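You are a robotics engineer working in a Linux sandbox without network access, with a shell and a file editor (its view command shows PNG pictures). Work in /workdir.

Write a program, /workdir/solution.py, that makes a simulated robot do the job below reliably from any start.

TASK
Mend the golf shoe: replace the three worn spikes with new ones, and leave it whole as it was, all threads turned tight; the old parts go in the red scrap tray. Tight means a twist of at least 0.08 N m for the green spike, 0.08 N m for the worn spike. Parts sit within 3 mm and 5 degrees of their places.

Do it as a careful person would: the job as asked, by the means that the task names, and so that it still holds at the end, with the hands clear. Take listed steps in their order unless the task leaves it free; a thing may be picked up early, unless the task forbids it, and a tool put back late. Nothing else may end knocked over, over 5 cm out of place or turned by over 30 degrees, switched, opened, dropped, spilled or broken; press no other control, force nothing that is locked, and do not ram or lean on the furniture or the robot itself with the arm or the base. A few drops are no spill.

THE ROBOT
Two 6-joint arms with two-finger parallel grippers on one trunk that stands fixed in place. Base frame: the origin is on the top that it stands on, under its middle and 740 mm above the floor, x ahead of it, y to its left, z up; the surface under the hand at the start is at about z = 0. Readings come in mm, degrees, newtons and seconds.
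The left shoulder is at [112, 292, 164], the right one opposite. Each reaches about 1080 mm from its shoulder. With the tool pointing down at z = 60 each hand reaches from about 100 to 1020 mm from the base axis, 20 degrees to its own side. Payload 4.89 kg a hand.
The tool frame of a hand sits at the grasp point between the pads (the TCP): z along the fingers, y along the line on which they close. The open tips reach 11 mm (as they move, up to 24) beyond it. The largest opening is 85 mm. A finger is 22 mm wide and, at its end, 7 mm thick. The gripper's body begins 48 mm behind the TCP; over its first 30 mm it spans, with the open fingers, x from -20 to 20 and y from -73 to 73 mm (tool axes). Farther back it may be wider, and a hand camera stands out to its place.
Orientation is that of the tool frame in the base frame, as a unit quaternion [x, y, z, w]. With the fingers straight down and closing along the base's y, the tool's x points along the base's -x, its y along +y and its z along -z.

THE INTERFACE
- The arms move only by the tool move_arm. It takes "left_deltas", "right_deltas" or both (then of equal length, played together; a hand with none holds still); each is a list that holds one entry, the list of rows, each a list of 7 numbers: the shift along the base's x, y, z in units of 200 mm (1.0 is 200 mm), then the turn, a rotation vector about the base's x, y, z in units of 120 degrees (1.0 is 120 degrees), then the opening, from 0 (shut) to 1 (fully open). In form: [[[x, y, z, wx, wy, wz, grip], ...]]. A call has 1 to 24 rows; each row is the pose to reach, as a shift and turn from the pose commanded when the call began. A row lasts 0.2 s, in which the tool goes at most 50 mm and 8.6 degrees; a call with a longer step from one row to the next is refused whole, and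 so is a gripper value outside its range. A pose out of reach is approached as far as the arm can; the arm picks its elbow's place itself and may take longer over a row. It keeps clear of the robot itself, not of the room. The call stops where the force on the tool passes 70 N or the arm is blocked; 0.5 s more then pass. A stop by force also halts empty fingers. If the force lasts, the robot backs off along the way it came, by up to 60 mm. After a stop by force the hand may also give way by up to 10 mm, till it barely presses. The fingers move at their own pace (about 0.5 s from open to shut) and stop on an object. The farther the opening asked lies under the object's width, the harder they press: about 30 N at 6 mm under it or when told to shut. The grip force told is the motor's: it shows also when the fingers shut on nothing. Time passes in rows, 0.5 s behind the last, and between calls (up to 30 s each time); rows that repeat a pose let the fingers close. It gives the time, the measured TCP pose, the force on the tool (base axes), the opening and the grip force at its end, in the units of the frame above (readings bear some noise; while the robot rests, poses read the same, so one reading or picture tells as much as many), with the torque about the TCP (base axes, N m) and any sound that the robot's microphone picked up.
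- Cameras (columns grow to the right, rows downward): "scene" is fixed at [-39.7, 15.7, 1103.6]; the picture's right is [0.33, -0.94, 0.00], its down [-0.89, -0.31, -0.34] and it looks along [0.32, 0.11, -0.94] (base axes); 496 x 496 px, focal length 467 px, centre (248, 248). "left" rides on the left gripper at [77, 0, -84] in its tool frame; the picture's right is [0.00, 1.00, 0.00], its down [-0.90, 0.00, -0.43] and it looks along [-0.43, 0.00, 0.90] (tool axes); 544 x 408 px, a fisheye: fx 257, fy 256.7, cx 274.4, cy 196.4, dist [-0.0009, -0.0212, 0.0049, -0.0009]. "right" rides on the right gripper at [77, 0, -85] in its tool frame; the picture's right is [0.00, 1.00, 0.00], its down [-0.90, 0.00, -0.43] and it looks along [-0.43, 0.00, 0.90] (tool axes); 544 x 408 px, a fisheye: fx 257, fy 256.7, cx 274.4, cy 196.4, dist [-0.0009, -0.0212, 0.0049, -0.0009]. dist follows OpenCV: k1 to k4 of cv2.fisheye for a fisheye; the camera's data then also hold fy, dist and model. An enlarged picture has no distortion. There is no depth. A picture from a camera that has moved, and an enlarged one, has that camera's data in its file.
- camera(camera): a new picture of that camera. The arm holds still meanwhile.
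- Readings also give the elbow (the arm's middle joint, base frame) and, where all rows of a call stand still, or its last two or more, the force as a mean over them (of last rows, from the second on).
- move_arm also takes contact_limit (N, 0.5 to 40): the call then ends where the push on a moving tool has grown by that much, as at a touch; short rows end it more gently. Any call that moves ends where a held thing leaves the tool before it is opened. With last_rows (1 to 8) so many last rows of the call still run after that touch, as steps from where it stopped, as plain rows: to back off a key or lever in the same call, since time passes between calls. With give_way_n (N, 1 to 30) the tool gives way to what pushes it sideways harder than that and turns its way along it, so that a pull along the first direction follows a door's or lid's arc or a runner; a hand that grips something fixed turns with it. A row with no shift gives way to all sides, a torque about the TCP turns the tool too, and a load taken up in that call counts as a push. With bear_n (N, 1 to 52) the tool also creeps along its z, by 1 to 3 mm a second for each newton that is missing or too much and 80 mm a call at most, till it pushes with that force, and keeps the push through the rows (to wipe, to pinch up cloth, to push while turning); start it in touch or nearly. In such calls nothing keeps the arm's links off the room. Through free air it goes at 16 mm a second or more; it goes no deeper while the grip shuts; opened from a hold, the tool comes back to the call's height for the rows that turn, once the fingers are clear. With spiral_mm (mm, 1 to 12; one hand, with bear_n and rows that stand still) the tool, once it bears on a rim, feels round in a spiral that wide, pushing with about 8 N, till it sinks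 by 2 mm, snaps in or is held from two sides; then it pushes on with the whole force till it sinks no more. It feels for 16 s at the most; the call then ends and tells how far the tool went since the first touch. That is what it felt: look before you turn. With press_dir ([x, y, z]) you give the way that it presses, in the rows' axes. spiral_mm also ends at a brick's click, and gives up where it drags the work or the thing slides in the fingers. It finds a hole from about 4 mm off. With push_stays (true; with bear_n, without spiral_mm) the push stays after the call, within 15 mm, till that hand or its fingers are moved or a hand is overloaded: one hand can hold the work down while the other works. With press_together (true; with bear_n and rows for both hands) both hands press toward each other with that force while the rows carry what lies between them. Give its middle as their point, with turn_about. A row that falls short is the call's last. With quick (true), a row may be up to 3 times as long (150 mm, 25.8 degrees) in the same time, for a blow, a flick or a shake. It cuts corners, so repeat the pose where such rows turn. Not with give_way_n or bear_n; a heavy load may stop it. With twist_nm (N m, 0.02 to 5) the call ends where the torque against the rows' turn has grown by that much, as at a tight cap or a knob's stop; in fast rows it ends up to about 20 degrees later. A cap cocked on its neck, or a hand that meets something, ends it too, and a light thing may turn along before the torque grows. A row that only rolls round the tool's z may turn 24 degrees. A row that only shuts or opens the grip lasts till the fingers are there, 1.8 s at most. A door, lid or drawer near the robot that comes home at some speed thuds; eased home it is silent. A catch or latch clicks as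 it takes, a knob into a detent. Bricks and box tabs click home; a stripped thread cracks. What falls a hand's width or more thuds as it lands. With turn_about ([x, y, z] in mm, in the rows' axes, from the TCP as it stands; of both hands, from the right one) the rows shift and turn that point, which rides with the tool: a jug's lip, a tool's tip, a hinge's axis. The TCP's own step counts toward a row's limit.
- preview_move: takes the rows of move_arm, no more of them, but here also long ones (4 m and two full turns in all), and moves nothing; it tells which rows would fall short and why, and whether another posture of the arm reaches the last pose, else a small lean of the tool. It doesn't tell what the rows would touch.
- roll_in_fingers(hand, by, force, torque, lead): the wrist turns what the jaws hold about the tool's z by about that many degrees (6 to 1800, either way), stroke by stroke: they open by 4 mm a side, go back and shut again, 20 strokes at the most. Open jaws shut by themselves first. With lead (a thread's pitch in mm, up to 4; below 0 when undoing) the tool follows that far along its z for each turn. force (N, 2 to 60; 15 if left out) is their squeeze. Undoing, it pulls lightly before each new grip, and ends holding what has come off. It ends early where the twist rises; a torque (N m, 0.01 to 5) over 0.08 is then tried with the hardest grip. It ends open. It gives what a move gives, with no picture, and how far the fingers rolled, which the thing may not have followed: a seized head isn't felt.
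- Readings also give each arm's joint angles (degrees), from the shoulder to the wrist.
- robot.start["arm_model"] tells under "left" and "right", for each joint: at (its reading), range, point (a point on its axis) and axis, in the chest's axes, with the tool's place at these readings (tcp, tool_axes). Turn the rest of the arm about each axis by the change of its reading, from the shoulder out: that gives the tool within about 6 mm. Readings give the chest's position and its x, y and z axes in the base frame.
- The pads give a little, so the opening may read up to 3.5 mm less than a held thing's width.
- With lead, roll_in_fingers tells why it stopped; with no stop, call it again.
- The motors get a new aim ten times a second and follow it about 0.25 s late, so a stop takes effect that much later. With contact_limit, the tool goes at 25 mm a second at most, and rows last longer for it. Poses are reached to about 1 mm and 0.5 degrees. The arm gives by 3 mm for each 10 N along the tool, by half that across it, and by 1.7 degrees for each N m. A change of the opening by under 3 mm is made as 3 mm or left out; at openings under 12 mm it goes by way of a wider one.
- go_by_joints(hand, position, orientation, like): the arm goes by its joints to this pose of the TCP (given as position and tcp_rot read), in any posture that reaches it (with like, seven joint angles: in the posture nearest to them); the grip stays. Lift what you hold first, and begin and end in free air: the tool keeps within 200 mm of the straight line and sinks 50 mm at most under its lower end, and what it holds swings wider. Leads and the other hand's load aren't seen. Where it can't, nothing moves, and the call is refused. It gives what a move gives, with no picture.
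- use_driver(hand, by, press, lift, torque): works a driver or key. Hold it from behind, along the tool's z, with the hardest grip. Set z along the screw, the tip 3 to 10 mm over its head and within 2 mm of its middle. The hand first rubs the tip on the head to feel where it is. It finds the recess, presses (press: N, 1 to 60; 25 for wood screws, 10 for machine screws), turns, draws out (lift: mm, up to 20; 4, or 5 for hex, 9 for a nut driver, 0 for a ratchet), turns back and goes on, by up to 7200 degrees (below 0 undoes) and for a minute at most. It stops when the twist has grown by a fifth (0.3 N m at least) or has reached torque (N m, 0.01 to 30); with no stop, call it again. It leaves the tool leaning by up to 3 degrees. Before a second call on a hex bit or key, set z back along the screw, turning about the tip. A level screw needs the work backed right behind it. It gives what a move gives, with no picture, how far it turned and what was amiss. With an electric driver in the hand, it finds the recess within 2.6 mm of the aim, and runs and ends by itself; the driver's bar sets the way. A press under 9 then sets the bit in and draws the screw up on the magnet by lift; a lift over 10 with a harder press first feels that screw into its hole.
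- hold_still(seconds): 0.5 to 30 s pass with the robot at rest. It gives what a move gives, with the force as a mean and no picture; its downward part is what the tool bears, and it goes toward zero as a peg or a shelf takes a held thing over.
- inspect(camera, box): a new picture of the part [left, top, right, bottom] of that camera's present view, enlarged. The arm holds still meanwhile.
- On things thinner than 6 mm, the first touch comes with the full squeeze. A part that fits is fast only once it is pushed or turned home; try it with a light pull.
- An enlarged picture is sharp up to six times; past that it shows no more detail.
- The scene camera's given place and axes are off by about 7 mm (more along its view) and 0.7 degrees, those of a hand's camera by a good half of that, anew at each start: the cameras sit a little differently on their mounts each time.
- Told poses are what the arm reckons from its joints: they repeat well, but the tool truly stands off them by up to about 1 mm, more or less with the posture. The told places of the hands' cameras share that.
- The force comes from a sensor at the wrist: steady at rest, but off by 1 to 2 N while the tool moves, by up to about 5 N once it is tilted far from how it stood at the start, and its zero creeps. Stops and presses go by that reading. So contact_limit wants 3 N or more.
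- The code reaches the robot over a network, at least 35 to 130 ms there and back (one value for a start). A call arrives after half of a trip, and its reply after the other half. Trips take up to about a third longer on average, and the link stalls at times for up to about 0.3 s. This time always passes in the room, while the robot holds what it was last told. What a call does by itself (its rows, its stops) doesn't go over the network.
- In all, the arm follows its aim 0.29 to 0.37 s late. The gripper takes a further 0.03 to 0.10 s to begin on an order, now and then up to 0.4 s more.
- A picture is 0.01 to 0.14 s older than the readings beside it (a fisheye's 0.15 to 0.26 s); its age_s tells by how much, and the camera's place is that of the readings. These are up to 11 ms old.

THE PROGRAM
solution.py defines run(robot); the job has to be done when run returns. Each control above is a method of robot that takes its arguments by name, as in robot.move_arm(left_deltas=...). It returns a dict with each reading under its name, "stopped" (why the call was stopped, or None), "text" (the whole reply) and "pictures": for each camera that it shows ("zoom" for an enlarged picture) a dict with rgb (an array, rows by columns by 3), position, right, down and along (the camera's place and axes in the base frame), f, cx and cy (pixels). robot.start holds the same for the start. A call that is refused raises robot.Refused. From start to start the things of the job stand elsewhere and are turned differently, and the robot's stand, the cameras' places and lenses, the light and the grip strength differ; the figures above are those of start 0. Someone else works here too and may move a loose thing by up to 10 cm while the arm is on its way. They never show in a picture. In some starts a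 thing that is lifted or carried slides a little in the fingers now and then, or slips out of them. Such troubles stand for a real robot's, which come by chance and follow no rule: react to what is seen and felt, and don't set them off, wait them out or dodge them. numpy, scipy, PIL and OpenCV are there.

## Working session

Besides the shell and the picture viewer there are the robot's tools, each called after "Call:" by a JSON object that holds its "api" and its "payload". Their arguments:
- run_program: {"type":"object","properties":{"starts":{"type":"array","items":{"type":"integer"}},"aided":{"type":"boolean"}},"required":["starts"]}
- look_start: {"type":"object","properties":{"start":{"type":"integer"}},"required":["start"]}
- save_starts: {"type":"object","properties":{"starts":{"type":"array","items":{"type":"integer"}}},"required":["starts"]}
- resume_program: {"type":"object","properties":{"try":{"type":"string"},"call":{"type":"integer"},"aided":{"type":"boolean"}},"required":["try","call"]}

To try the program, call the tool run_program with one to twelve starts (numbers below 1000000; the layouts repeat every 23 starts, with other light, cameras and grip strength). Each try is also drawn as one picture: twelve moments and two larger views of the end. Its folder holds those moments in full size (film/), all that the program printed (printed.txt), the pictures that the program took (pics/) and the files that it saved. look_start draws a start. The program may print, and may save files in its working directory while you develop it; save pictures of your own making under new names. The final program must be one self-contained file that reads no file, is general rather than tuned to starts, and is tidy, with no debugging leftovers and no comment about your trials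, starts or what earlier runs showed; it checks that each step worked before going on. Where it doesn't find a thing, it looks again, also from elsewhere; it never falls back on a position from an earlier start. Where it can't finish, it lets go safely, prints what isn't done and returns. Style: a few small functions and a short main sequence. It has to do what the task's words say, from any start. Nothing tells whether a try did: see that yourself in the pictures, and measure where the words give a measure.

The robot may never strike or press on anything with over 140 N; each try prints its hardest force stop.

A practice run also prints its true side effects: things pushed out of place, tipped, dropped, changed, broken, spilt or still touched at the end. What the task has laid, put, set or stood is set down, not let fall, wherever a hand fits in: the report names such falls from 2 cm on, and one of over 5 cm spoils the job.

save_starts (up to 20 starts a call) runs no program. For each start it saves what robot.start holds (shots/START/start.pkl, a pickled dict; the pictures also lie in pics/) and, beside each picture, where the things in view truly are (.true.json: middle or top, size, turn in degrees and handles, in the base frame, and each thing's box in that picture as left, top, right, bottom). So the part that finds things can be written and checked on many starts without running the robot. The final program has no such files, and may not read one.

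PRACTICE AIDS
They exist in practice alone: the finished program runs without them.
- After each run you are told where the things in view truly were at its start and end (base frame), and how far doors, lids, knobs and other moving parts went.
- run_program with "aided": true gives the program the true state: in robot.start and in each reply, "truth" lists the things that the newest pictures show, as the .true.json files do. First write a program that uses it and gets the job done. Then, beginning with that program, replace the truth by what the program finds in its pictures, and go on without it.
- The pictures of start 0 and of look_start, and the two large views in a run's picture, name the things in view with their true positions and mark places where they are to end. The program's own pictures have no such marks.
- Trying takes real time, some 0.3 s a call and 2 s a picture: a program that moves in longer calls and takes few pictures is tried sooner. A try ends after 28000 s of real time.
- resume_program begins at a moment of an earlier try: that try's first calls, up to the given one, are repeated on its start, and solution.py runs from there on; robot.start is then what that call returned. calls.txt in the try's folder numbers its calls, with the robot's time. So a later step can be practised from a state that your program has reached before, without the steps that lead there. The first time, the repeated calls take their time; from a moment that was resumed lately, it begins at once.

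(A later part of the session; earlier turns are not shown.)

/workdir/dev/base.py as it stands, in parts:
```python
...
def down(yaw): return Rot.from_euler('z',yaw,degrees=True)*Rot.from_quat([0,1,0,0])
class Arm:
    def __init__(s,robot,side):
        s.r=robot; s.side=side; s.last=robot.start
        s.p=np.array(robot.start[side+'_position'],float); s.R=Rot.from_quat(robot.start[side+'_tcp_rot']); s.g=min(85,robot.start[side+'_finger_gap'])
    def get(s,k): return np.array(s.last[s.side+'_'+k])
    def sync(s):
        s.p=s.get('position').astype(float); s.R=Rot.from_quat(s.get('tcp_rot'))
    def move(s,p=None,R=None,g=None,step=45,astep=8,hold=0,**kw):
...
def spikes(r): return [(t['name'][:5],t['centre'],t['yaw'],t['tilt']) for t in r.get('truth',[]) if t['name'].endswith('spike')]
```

View /workdir/dev/a.png

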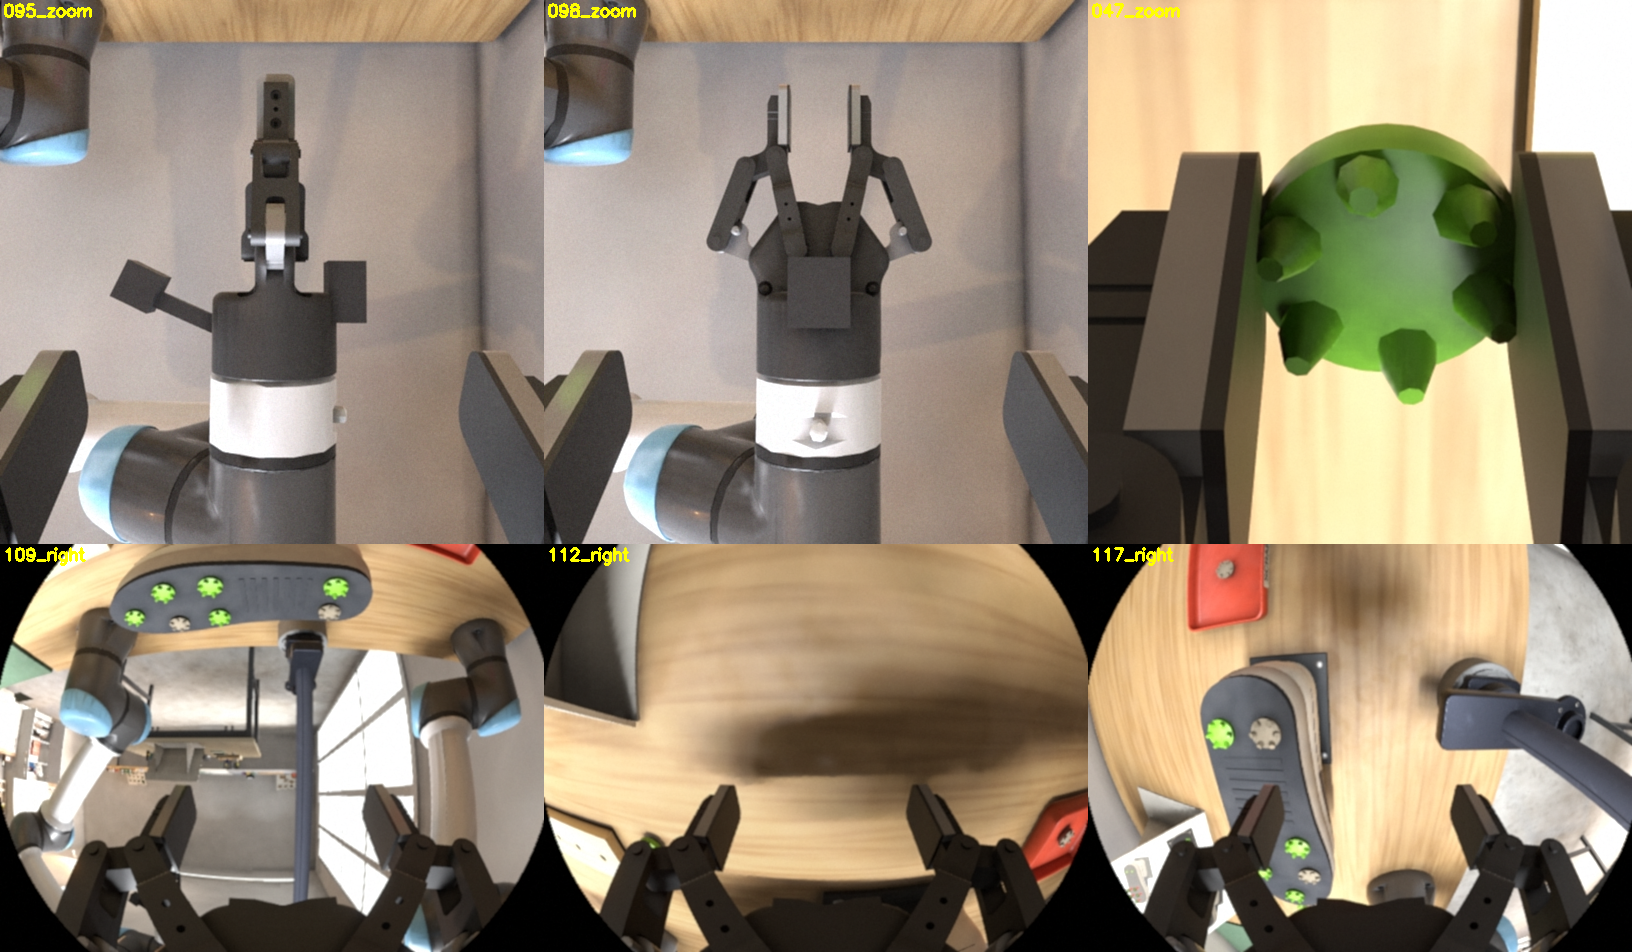

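```bash
cd /workdir; cat > dev/u.py <<'E'
import json,glob,sys
exec(open('/workdir/dev/base.py').read()); exec(open('/workdir/dev/kin.py').read())
def load(f):
    f=f.replace('.png','')
    d=json.load(open(f+'.json')); d={k:(np.array(v) if isinstance(v,list) else v) for k,v in d.items()}
    d['rgb']=cv2.imread(f+'.png')[...,::-1].copy(); return d
def rays(pic,uv):
    uv=np.atleast_2d(uv).astype(float)
    x=(uv[:,0]-pic['cx'])/pic['f']; y=(uv[:,1]-pic['cy'])/pic.get('fy',pic['f']); z=np.ones(len(x))
    if pic.get('model')=='fisheye':
        td=np.hypot(x,y)+1e-9; th=td.copy(); k=pic['dist']
        for _ in range(6): th=td/(1+k[0]*th**2+k[1]*th**4+k[2]*th**6+k[3]*th**8)
        z=td/np.tan(th)
    d=np.stack([x,y,z],1)@np.array([pic['right'],pic['down'],pic['along']])
    return d/np.linalg.norm(d,axis=1)[:,None]
def hit(pic,uv,val,ax=2):
    d=rays(pic,uv); return pic['position']+d*((val-pic['position'][ax])/d[:,ax])[:,None]
def tri(obs):
    A=0;b=0
    for pic,uv in obs:
        d=rays(pic,uv)[0]; M=np.eye(3)-np.outer(d,d); A=A+M; b=b+M@pic['position']
    return np.linalg.solve(A,b)
E
cat > /tmp/t.py <<'E'
exec(open('/workdir/dev/u.py').read())
d='runs/006_start21/pics/'
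a=load(d+'095_zoom');b=load(d+'098_zoom')
T=np.array([380,0,300])
print(down(0).inv().apply(hit(a,[(110,295),(128,260),(170,278),(152,313),(213,331),(213,315),(326,261),(367,261),(367,322),(214,293),(336,400),(210,400),(245,200),(305,200),(251,143),(299,143),(262,78),(294,78)],0,1)-T))
print(down(90).inv().apply(hit(b,np.array([(778,86),(791,86),(768,96),(768,145),(737,159),(706,242),(720,252),(749,262),(758,300),(870,96),(902,159),(932,242),(889,262),(788,257),(850,257),(820,202)])-[544,0],0,1)-T))
a=load(d+'109_right');b=load(d+'117_right');s=load(d+'118_scene')
print('mast',hit(b,np.array([(1445,690),(1438,742),(1505,722),(1632,765),(1632,815),(1585,715),(1440,680)])-[1088,544],0,1))
print(hit(a,np.array([(297,700),(315,700),(294,850),(314,850),(289,655),(321,655),(280,630),(325,630)])-[0,544],-40,0))
# shoe outline
p=load('runs/003_start0/pics/003_right')
print(hit(p,np.array([(298,557),(265,564),(244,583),(235,610),(236,660),(236,720),(236,780),(238,820),(250,852),(272,870),(297,875),(322,869),(344,850),(355,815),(356,780),(357,720),(358,660),(360,610),(351,583),(330,564)])-[0,544],138)-[178,166,0])
E
python3 /tmp/t.py; python3 - <<'E'
import cv2,numpy as np
o=[]
for s,b in [(9,(190,260,400,490)),(1,(230,250,460,480)),(22,(170,250,400,480)),(11,(270,160,450,340)),(3,(250,210,496,400)),(5,(110,280,340,496))]:
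    import pickle
    i=pickle.load(open(f'/workdir/shots/{s}/start.pkl','rb'))['pictures']['scene']['rgb'][b[1]:b[3],b[0]:b[2],::-1]
    o.append(cv2.resize(i,(450,450),interpolation=cv2.INTER_CUBIC))
cv2.imwrite('/workdir/dev/a.png',np.vstack([np.hstack(o[:3]),np.hstack(o[3:])]))
E
```

```text
[[  98.56    0.   -105.86]
 [  88.03    0.    -84.7 ]
 [  62.44    0.    -95.56]
 [  73.04    0.   -116.63]
 [  36.21    0.   -127.33]
 [  36.28    0.   -117.77]
 [ -31.85    0.    -85.15]
 [ -56.62    0.    -85.12]
 [ -56.31    0.   -121.79]
 [  35.77    0.   -104.56]
 [ -37.45    0.   -168.07]
 [  37.7     0.   -168.25]
 [  17.29    0.    -48.04]
 [ -19.23    0.    -48.01]
 [  13.76    0.    -12.88]
 [ -15.64    0.    -12.87]
 [   7.11    0.     27.72]
 [ -12.62    0.     27.72]]
[[   0.     24.36   22.7 ]
 [   0.     16.34   22.7 ]
 [   0.     30.48   16.43]
 [   0.     30.29  -14.13]
 [   0.     49.21  -22.81]
 [   0.     67.55  -73.74]
 [   0.     58.98  -79.81]
 [   0.     41.35  -85.85]
 [   0.     35.74 -108.76]
 [  -0.    -32.29   16.42]
 [  -0.    -51.66  -22.76]
 [  -0.    -69.43  -73.59]
 [  -0.    -43.33  -85.74]
 [   0.     17.76  -82.79]
 [  -0.    -19.76  -82.74]
 [  -0.     -1.58  -49.25]]
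mast [[  32.44    0.    -10.25]
 [  86.5     0.    145.01]
 [   4.85   -0.    101.49]
 [-108.23    0.    194.57]
 [ -26.07    0.    249.34]
 [-168.58    0.     59.69]
 [  20.27    0.    -73.95]]
[[-40.     9.24 163.66]
 [-40.   -26.03 163.22]
 [-40.    16.89 447.69]
 [-40.   -20.19 448.89]
 [-40.    22.9   63.79]
 [-40.   -44.19  61.88]
 [-40.    40.94  -0.36]
 [-40.   -58.23  -3.94]]
[[   8.58 -260.33  138.  ]
 [  29.12 -255.04  138.  ]
 [  42.23 -242.3   138.  ]
 [  48.04 -224.45  138.  ]
 [  48.15 -191.4   138.  ]
 [  50.04 -149.36  138.  ]
 [  53.42  -98.92  138.  ]
 [  55.25  -55.59  138.  ]
 [  47.19  -11.13  138.  ]
 [  25.56   19.74  138.  ]
 [  -1.84   30.1   138.  ]
 [ -28.46   20.19  138.  ]
 [ -47.32  -11.15  138.  ]
 [ -49.18  -59.79  138.  ]
 [ -43.03  -98.3   138.  ]
 [ -36.05 -150.05  138.  ]
 [ -32.4  -193.09  138.  ]
 [ -32.01 -227.11  138.  ]
 [ -25.58 -245.02  138.  ]
 [ -11.74 -256.87  138.  ]]
```

View /workdir/dev/a.png

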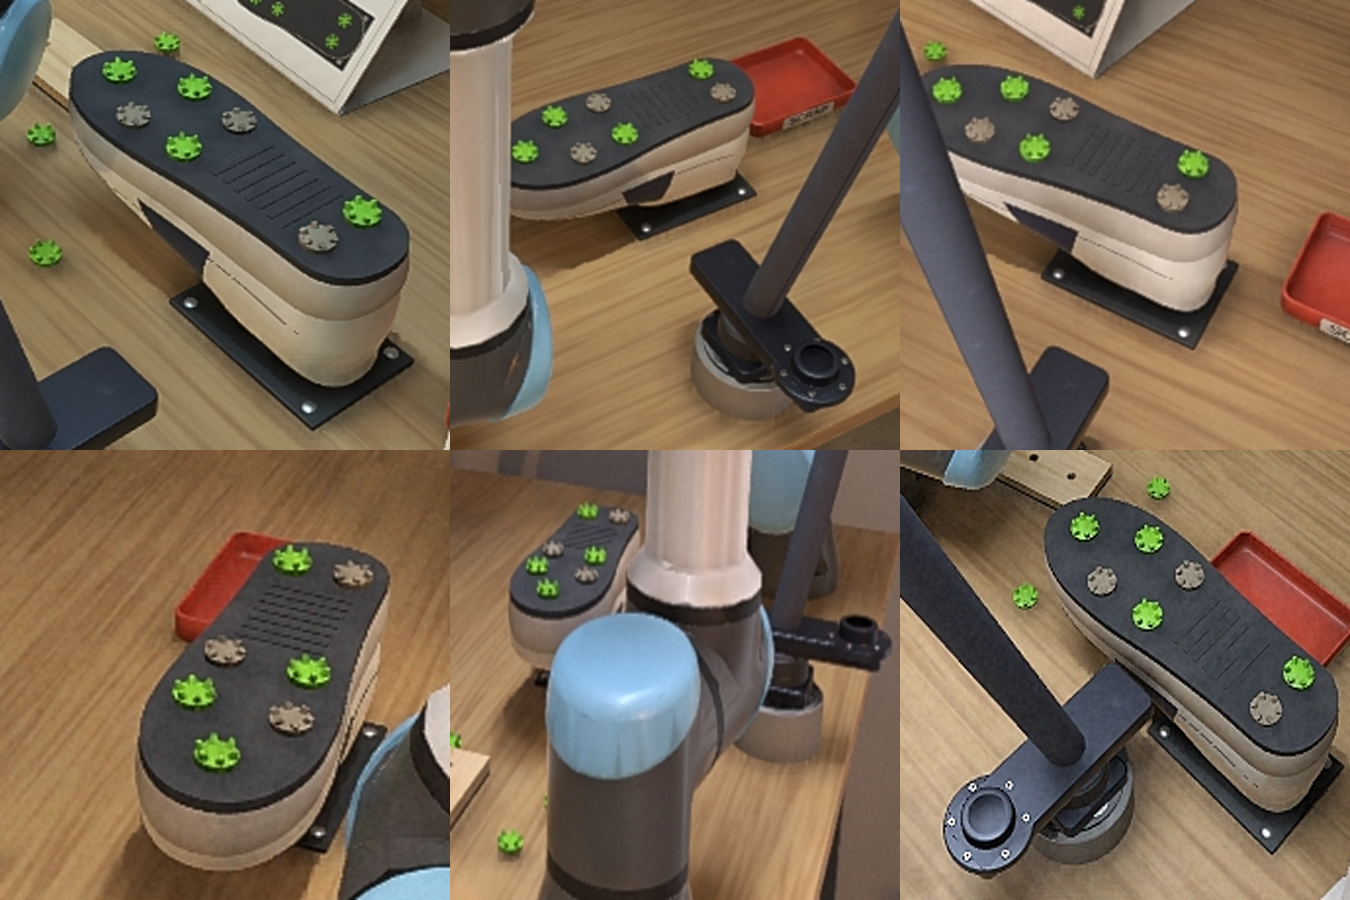

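```bash
cd /workdir; sed -n 36,44p runs/006_start21/calls.txt; cat > dev/e4.py <<'E'
def run(robot):
    robot.start=robot.hold_still(seconds=.5)
    L=Arm(robot,'left');R=Arm(robot,'right'); R.g=15
    W=np.array([258,116,141.])
    def near(r): return [s[1:] for s in spikes(r) if np.linalg.norm(np.array(s[1])-W)<30]
    for off in [(0,0),(0,1),(0,2),(0,3),(0,4),(0,8),(0,-1),(0,-2),(0,-3),(1,0),(-1,0),(2,0),(-2,0),(3,0),(-3,0),(0,0)]:
        P=W+[*off,0]
        R.move(P+[0,0,30]); r=R.move(P+[0,0,20],step=.7,contact_limit=4); 
        a=(R.get('position'),R.get('force'),near(r))
        r=R.move(bear_n=5,hold=4); R.sync()
        print('##',off,*a,'|',R.get('position'),R.get('force'),near(r))
        r=R.move(P+[0,0,30],step=1,contact_limit=6)
        if r['stopped']: print('## held',near(r),R.get('force')); break
    R.move([300,200,260])
    for P in [(250,420,30),(220,420,30),(200,420,30),(180,420,30),(160,420,30),(60,250,30),(60,280,30),(60,300,30)]:
        d=(np.array(P)-R.p)/200
        r=robot.preview_move(right_deltas=[[[d[0],d[1],0,0,0,0,.2],[*d,0,0,0,.2]]]); print('##',P,{k:v for k,v in r.items() if k not in('truth','text','pictures')})
E
cat dev/base.py dev/kin.py dev/e4.py > solution.py; cat > /tmp/t.py <<'E'
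exec(open('/workdir/dev/u.py').read())
S=lambda s:load(f'shots/{s}/pics/000_scene')
B={9:(190,260,400,490,0,0),1:(230,250,460,480,450,0),22:(170,250,400,480,900,0),11:(270,160,450,340,0,450),3:(250,210,496,400,450,450),5:(110,280,340,496,900,450)}
def o(s,u,v):
    b=B[s]; return S(s),(b[0]+(u-b[4])/450*(b[2]-b[0]),b[1]+(v-b[5])/450*(b[3]-b[1]))
print('plate',tri([o(5,1115,662),o(1,692,256),o(9,105,347),o(22,1052,347)]),tri([o(5,1150,693),o(1,735,240),o(9,157,388),o(22,1108,370)]))
print('pole foot',tri([o(5,1065,742),o(1,763,303),o(9,20,425),o(3,790,620)]))
print('shoe plate',hit(*o(9,168,298),6)-[228,216,0],hit(*o(9,312,425),6)-[228,216,0],hit(*o(9,413,360),6)-[228,216,0])
print('pole',hit(S(3),[(428,290),(447,290),(470,110),(493,110)],0,1),hit(S(17),[(470,250),(490,250)],0,1))
print('toe side',hit(S(3),[(315,300),(310,306),(290,298)],140,1))
r=load('shots/0/pics/000_right'); print('table',hit(r,[(68,217),(200,220),(380,216),(40,60)],0))
l=load('shots/0/pics/000_left')
Rz=Rot.from_euler('z',-79+90,degrees=True).inv()
for a,b,c in [((37,79),(453,153),None),((229,102),(115,214),(463,231)),((223,216),(161,86),(386,90)),((60,202),(369,46),None)]:
    ob=[(S(0),a),(l,b)]+([(r,c)] if c else [])
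    print('leaf',Rz.apply(tri(ob)-[456,443,0]))
E
python3 /tmp/t.py
```

```text
36 71.5 s camera
37 71.5 s inspect
38 74.0 s move_arm
39 75.8 s move_arm
40 78.7 s move_arm
41 78.7 s camera
42 78.8 s inspect
43 80.4 s move_arm
44 81.9 s move_arm
plate [76.58 29.66 98.57] [ 77.05 -15.7  101.29]
pole foot [ -6.44   7.85 109.17]
shoe plate [[ -48.94 -101.8     6.  ]] [[ -50.19 -252.3     6.  ]] [[  46.4 -254.8    6. ]]
pole [[ -5.88   0.    83.98]
 [-42.2    0.    89.97]
 [-50.13   0.   440.83]
 [-89.2    0.   442.87]] [[-18.91   0.   210.76]
 [-54.36   0.   221.65]]
toe side [[184.09 140.    84.9 ]
 [193.73 140.    70.66]
 [235.04 140.    80.38]]
table [[ 690.69 -579.21    0.  ]
 [ 684.03 -157.13    0.  ]
 [ 675.34  249.85    0.  ]
 [ 243.15 -583.92    0.  ]]
leaf [ 62.81 232.51 253.95]
leaf [  54.47 -203.4   268.27]
leaf [ -97.89 -202.33   12.92]
leaf [-101.79  237.71  -23.99]
```

Call:
{"api": "resume_program", "payload": {"try": "runs/006_start21", "call": 39, "aided": true}}

```text
start 21: the program ran to its end; ended at 85 s after 14 calls; force stops 0; side effects: rs spike is still touched; picture: runs/007_start21/film.png
truly, at the start (base frame, mm): green spike middle [255.0, -6.0, 141.0], turned -90.0 degrees; green spike middle [371.0, 309.0, 8.0], turned 11.0 degrees; green spike middle [290.0, 511.0, 8.0], turned -34.0 degrees; green spike middle [207.0, 116.0, 141.0], turned -90.0 degrees; green spike middle [259.0, 166.0, 141.0], turned -90.0 degrees; green spike middle [328.0, 241.0, 8.0], turned -167.0 degrees; green spike middle [228.0, 216.0, 141.0], turned -90.0 degrees; worn spike middle [215.0, -6.0, 141.0], turned -90.0 degrees; worn spike middle [258.0, 116.0, 141.0], turned -90.0 degrees; worn spike middle [202.0, 166.0, 141.0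], turned -90.0 degrees; red scrap tray top [310.0, -170.0, 4.0], turned -90.0 degrees; leaflet middle [567.0, 398.0, 133.0], turned -101.0 degrees; red scrap tray middle [310.0, -170.0, 13.0], turned -90.0 degrees
truly, at the end (base frame, mm): green spike middle [255.0, -6.0, 141.0], turned -90.0 degrees; green spike middle [301.0, 200.0, 239.0], turned 12.0 degrees; green spike middle [290.0, 511.0, 8.0], turned -34.0 degrees; green spike middle [207.0, 116.0, 141.0], turned -90.0 degrees; green spike middle [259.0, 166.0, 141.0], turned -90.0 degrees; green spike middle [328.0, 241.0, 8.0], turned -167.0 degrees; green spike middle [228.0, 216.0, 141.0], turned -90.0 degrees; worn spike middle [215.0, -6.0, 141.0], turned -90.0 degrees; worn spike middle [311.0, -170.0, 12.0], turned 90.0 degrees; worn spike middle [202.0, 166.0, 141.0], turned -90.0 degrees; red scrap tray top [310.0, -170.0, 4.0], turned -90.0 degrees; spike holder middle [300.0, 370.0, 9.0], turned -90.0 degrees; leaflet middle [567.0, 398.0, 133.0], turned -101.0 degrees; red scrap tray middle [310.0, -170.0, 13.0], turned -90.0 degrees
STOP stopped in row 10 (right hand): the force on the tool changed by as much as was asked; the commanded pose now lies on the row's line, as far along as the tool got
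## (0, 0) [257.3 115.5 165.3] [ 1.8 -0.4  0.4] [([258.0, 116.0, 144.0], 12.0, 0)] | [257.3 115.6 165.2] [ 1.2 -0.8  4.7] [([258.0, 116.0, 144.0], 12.0, 0)]
STOP stopped in row 6 (right hand): the force on the tool changed by as much as was asked; the commanded pose now lies on the row's line, as far along as the tool got
## held [([258.0, 116.0, 144.0], 12.0, 0)] [ 0.5 -0.4  0.4]
## (250, 420, 30) {'stopped': None, 'right hand would fall short': 'row 1 (row 1: joint 3 at its end (1 is at the shoulder); short by 5.0 mm and 0.0 degrees; another posture of the arm reaches the last pose)'}
## (220, 420, 30) {'stopped': None, 'every row is in reach': ''}
## (200, 420, 30) {'stopped': None, 'right hand would fall short': "row 1, 2 (row 1: the arm would meet the robot's body; short by 5.0 mm and 0.0 degrees; no clear posture reaches the last pose from here; it does with the tool turned by [21.0, 21.0, 0.0] degrees about the base axes)"}
## (180, 420, 30) {'stopped': None, 'right hand would fall short': "row 1, 2 (row 1: the arm would meet the robot's body; short by 7.0 mm and 0.0 degrees; no clear posture reaches the last pose from here)"}
## (160, 420, 30) {'stopped': None, 'right hand would fall short': "row 1, 2 (row 1: the arm would meet the robot's body; short by 8.0 mm and 0.0 degrees; no clear posture reaches the last pose from here)"}
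## (60, 250, 30) {'stopped': None, 'every row is in reach': ''}
## (60, 280, 30) {'stopped': None, 'every row is in reach': ''}
## (60, 300, 30) {'stopped': None, 'right hand would fall short': 'row 2 (row 2: the arm would meet the other arm; short by 115.0 mm and 0.0 degrees; no clear posture reaches the last pose from here; it does with the tool turned by [11.0, 11.0, 0.0] degrees about the base axes)'}
```

```bash
cd /workdir; d=$(ls -d runs/* | tail -1); grep '##' $d/printed.txt | head -17| cut -c1-230
```

```text
## (0, 0) [257.3 115.5 165.3] [ 1.8 -0.4  0.4] [([258.0, 116.0, 144.0], 12.0, 0)] | [257.3 115.6 165.2] [ 1.2 -0.8  4.7] [([258.0, 116.0, 144.0], 12.0, 0)]
## held [([258.0, 116.0, 144.0], 12.0, 0)] [ 0.5 -0.4  0.4]
## (250, 420, 30) {'stopped': None, 'right hand would fall short': 'row 1 (row 1: joint 3 at its end (1 is at the shoulder); short by 5.0 mm and 0.0 degrees; another posture of the arm reaches the last pose)'}
## (220, 420, 30) {'stopped': None, 'every row is in reach': ''}
## (200, 420, 30) {'stopped': None, 'right hand would fall short': "row 1, 2 (row 1: the arm would meet the robot's body; short by 5.0 mm and 0.0 degrees; no clear posture reaches the last pose from here; it does with the tool tur
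## (180, 420, 30) {'stopped': None, 'right hand would fall short': "row 1, 2 (row 1: the arm would meet the robot's body; short by 7.0 mm and 0.0 degrees; no clear posture reaches the last pose from here)"}
## (160, 420, 30) {'stopped': None, 'right hand would fall short': "row 1, 2 (row 1: the arm would meet the robot's body; short by 8.0 mm and 0.0 degrees; no clear posture reaches the last pose from here)"}
## (60, 250, 30) {'stopped': None, 'every row is in reach': ''}
## (60, 280, 30) {'stopped': None, 'every row is in reach': ''}
## (60, 300, 30) {'stopped': None, 'right hand would fall short': 'row 2 (row 2: the arm would meet the other arm; short by 115.0 mm and 0.0 degrees; no clear posture reaches the last pose from here; it does with the tool turned b
```

```bash
cd /workdir; sed -i 's/step=1,contact_limit=6/step=1,contact_limit=16/; /for P in \[(250,420/,$d' dev/e4.py; cat dev/base.py dev/kin.py dev/e4.py > solution.py
```

```text
(no output)
```

Call:
{"api": "resume_program", "payload": {"try": "runs/006_start21", "call": 39, "aided": true}}

```text
start 21: the program ran to its end; ended at 182 s after 66 calls; force stops 0; side effects: rs spike is still touched; picture: runs/008_start21/film.png
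truly, at the start (base frame, mm): green spike middle [255.0, -6.0, 141.0], turned -90.0 degrees; green spike middle [371.0, 309.0, 8.0], turned 11.0 degrees; green spike middle [290.0, 511.0, 8.0], turned -34.0 degrees; green spike middle [207.0, 116.0, 141.0], turned -90.0 degrees; green spike middle [259.0, 166.0, 141.0], turned -90.0 degrees; green spike middle [328.0, 241.0, 8.0], turned -167.0 degrees; green spike middle [228.0, 216.0, 141.0], turned -90.0 degrees; worn spike middle [215.0, -6.0, 141.0], turned -90.0 degrees; worn spike middle [258.0, 116.0, 141.0], turned -90.0 degrees; worn spike middle [202.0, 166.0, 141.0], turned -90.0 degrees; red scrap tray top [310.0, -170.0, 4.0], turned -90.0 degrees; leaflet middle [567.0, 398.0, 133.0], turned -101.0 degrees; red scrap tray middle [310.0, -170.0, 13.0], turned -90.0 degrees
truly, at the end (base frame, mm): green spike middle [255.0, -6.0, 141.0], turned -90.0 degrees; green spike middle [300.0, 200.0, 237.0], turned 15.0 degrees; green spike middle [290.0, 511.0, 8.0], turned -34.0 degrees; green spike middle [207.0, 116.0, 141.0], turned -90.0 degrees; green spike middle [259.0, 166.0, 141.0], turned -90.0 degrees; green spike middle [328.0, 241.0, 8.0], turned -167.0 degrees; green spike middle [228.0, 216.0, 141.0], turned -90.0 degrees; worn spike middle [215.0, -6.0, 141.0], turned -90.0 degrees; worn spike middle [311.0, -170.0, 12.0], turned 90.0 degrees; worn spike middle [202.0, 166.0, 141.0], turned -90.0 degrees; red scrap tray top [310.0, -170.0, 4.0], turned -90.0 degrees; spike holder middle [300.0, 370.0, 9.0], turned -90.0 degrees; leaflet middle [567.0, 398.0, 133.0], turned -101.0 degrees; red scrap tray middle [310.0, -170.0, 13.0], turned -90.0 degrees
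 asked; the commanded pose now lies on the row's line, as far along as the tool got
## (0, -3) [259.  112.8 166.3] [-0.3  0.4  0.3] [([260.0, 114.0, 145.0], 31.0, 0)] | [258.9 112.7 166.1] [-1.4  2.6  3.9] [([259.0, 114.0, 145.0], 31.0, 0)]
STOP stopped in row 8 (right hand): the force on the tool changed by as much as was asked; the commanded pose now lies on the row's line, as far along as the tool got
## (1, 0) [257.7 115.2 165. ] [-0.6 -0.4  0.3] [([258.0, 116.0, 144.0], 26.0, 1)] | [257.8 115.3 165. ] [-3.3 -2.3  5.3] [([258.0, 116.0, 144.0], 27.0, 1)]
STOP stopped in row 9 (right hand): the force on the tool changed by as much as was asked; the commanded pose now lies on the row's line, as far along as the tool got
## (-1, 0) [257.6 116.1 165.3] [-0.2 -0.3  0.6] [([258.0, 116.0, 144.0], 20.0, 2)] | [257.6 116.1 165.2] [-0.6 -1.   5.2] [([258.0, 116.0, 144.0], 20.0, 2)]
STOP stopped in row 8 (right hand): the force on the tool changed by as much as was asked; the commanded pose now lies on the row's line, as far along as the tool got
## (2, 0) [260.7 115.8 166.7] [ 0.6  0.4 -0.2] [([261.0, 116.0, 146.0], 20.0, 2)] | [260.7 115.9 166.7] [ 0.1 -0.4  4. ] [([261.0, 116.0, 146.0], 20.0, 2)]
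STOP stopped in row 5 (right hand): the force on the tool changed by as much as was asked; the commanded pose now lies on the row's line, as far along as the tool got
## (-2, 0) [257.  116.  166.1] [ 3.9  1.4 -0.5] [([258.0, 116.0, 145.0], 19.0, 1)] | [256.9 116.2 164.5] [3.4 0.1 4.6] [([258.0, 116.0, 144.0], 19.0, 1)]
STOP stopped in row 8 (right hand): the force on the tool changed by as much as was asked; the commanded pose now lies on the row's line, as far along as the tool got
## (3, 0) [259.9 116.6 166.2] [-0.7 -0.2  0.6] [([260.0, 116.0, 145.0], 19.0, 1)] | [259.5 116.7 165.8] [-1.9 -0.6  4.4] [([260.0, 116.0, 145.0], 19.0, 1)]
STOP stopped in row 10 (right hand): the force on the tool changed by as much as was asked; the commanded pose now lies on the row's line, as far along as the tool got
## (-3, 0) [257.  116.2 165.3] [ 5.3  1.1 -0.4] [([258.0, 116.0, 144.0], 15.0, 1)] | [256.9 116.2 164.9] [5.1 1.  4.3] [([258.0, 116.0, 144.0], 15.0, 1)]
STOP stopped in row 6 (right hand): the force on the tool changed by as much as was asked; the commanded pose now lies on the row's line, as far along as the tool got
## (0, 0) [257.3 115.5 166.3] [ 1.   0.  -0.3] [([258.0, 116.0, 145.0], 15.0, 1)] | [257.1 115.8 165. ] [ 2.9 -0.5  4.5] [([258.0, 116.0, 144.0], 15.0, 1)]
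```

```bash
cd /workdir; d=$(ls -d runs/* | tail -1); grep '##' $d/printed.txt | head -11| cut -c1-230
```

```text
## (0, 0) [257.3 115.5 165.3] [ 1.8 -0.4  0.4] [([258.0, 116.0, 144.0], 12.0, 0)] | [257.3 115.6 165.2] [ 1.2 -0.8  4.7] [([258.0, 116.0, 144.0], 12.0, 0)]
## (0, 1) [257.5 115.5 166.2] [ 0.1 -1.8 -0.4] [([258.0, 116.0, 146.0], 29.0, 5)] | [257.6 115.3 165. ] [-2.7 -5.9  5.8] [([258.0, 116.0, 144.0], 29.0, 4)]
## (0, 2) [258.7 119.9 166.4] [ 0.1 -0.4  0.3] [([259.0, 121.0, 146.0], 29.0, 4)] | [258.8 120.1 166.4] [-0.5 -1.   4.7] [([259.0, 121.0, 146.0], 29.0, 4)]
## (0, 3) [258.  119.  166.5] [ 0.2 -0.3  0.7] [([259.0, 120.0, 146.0], 29.0, 4)] | [258.1 119.2 166.5] [-0.2 -0.9  5.2] [([259.0, 120.0, 146.0], 29.0, 4)]
## (0, 4) [258.  119.2 166.6] [ 0.1 -0.3  0.3] [([259.0, 120.0, 146.0], 29.0, 4)] | [258.  119.4 166.6] [-0.1 -0.9  4.6] [([259.0, 120.0, 146.0], 29.0, 4)]
## (0, 8) [258.  124.1 166.4] [ 0.1 -0.6  0.4] [([259.0, 125.0, 146.0], 29.0, 4)] | [258.  124.3 166.4] [-0.3 -1.6  4.6] [([259.0, 125.0, 146.0], 29.0, 4)]
## (0, -1) [257.4 115.1 164.8] [ 0.1 -0.4  1.1] [([258.0, 116.0, 144.0], 30.0, 0)] | [257.4 115.1 164.8] [ 0.5 -0.6  3.3] [([258.0, 116.0, 144.0], 30.0, 0)]
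## (0, -2) [257.8 114.5 165.7] [ 0.1 -0.3  0.3] [([258.0, 116.0, 145.0], 31.0, 0)] | [257.7 114.4 164.7] [-0.8  1.8  6.3] [([258.0, 116.0, 144.0], 31.0, 0)]
## (0, -3) [259.  112.8 166.3] [-0.3  0.4  0.3] [([260.0, 114.0, 145.0], 31.0, 0)] | [258.9 112.7 166.1] [-1.4  2.6  3.9] [([259.0, 114.0, 145.0], 31.0, 0)]
## (1, 0) [257.7 115.2 165. ] [-0.6 -0.4  0.3] [([258.0, 116.0, 144.0], 26.0, 1)] | [257.8 115.3 165. ] [-3.3 -2.3  5.3] [([258.0, 116.0, 144.0], 27.0, 1)]
## (-1, 0) [257.6 116.1 165.3] [-0.2 -0.3  0.6] [([258.0, 116.0, 144.0], 20.0, 2)] | [257.6 116.1 165.2] [-0.6 -1.   5.2] [([258.0, 116.0, 144.0], 20.0, 2)]
```

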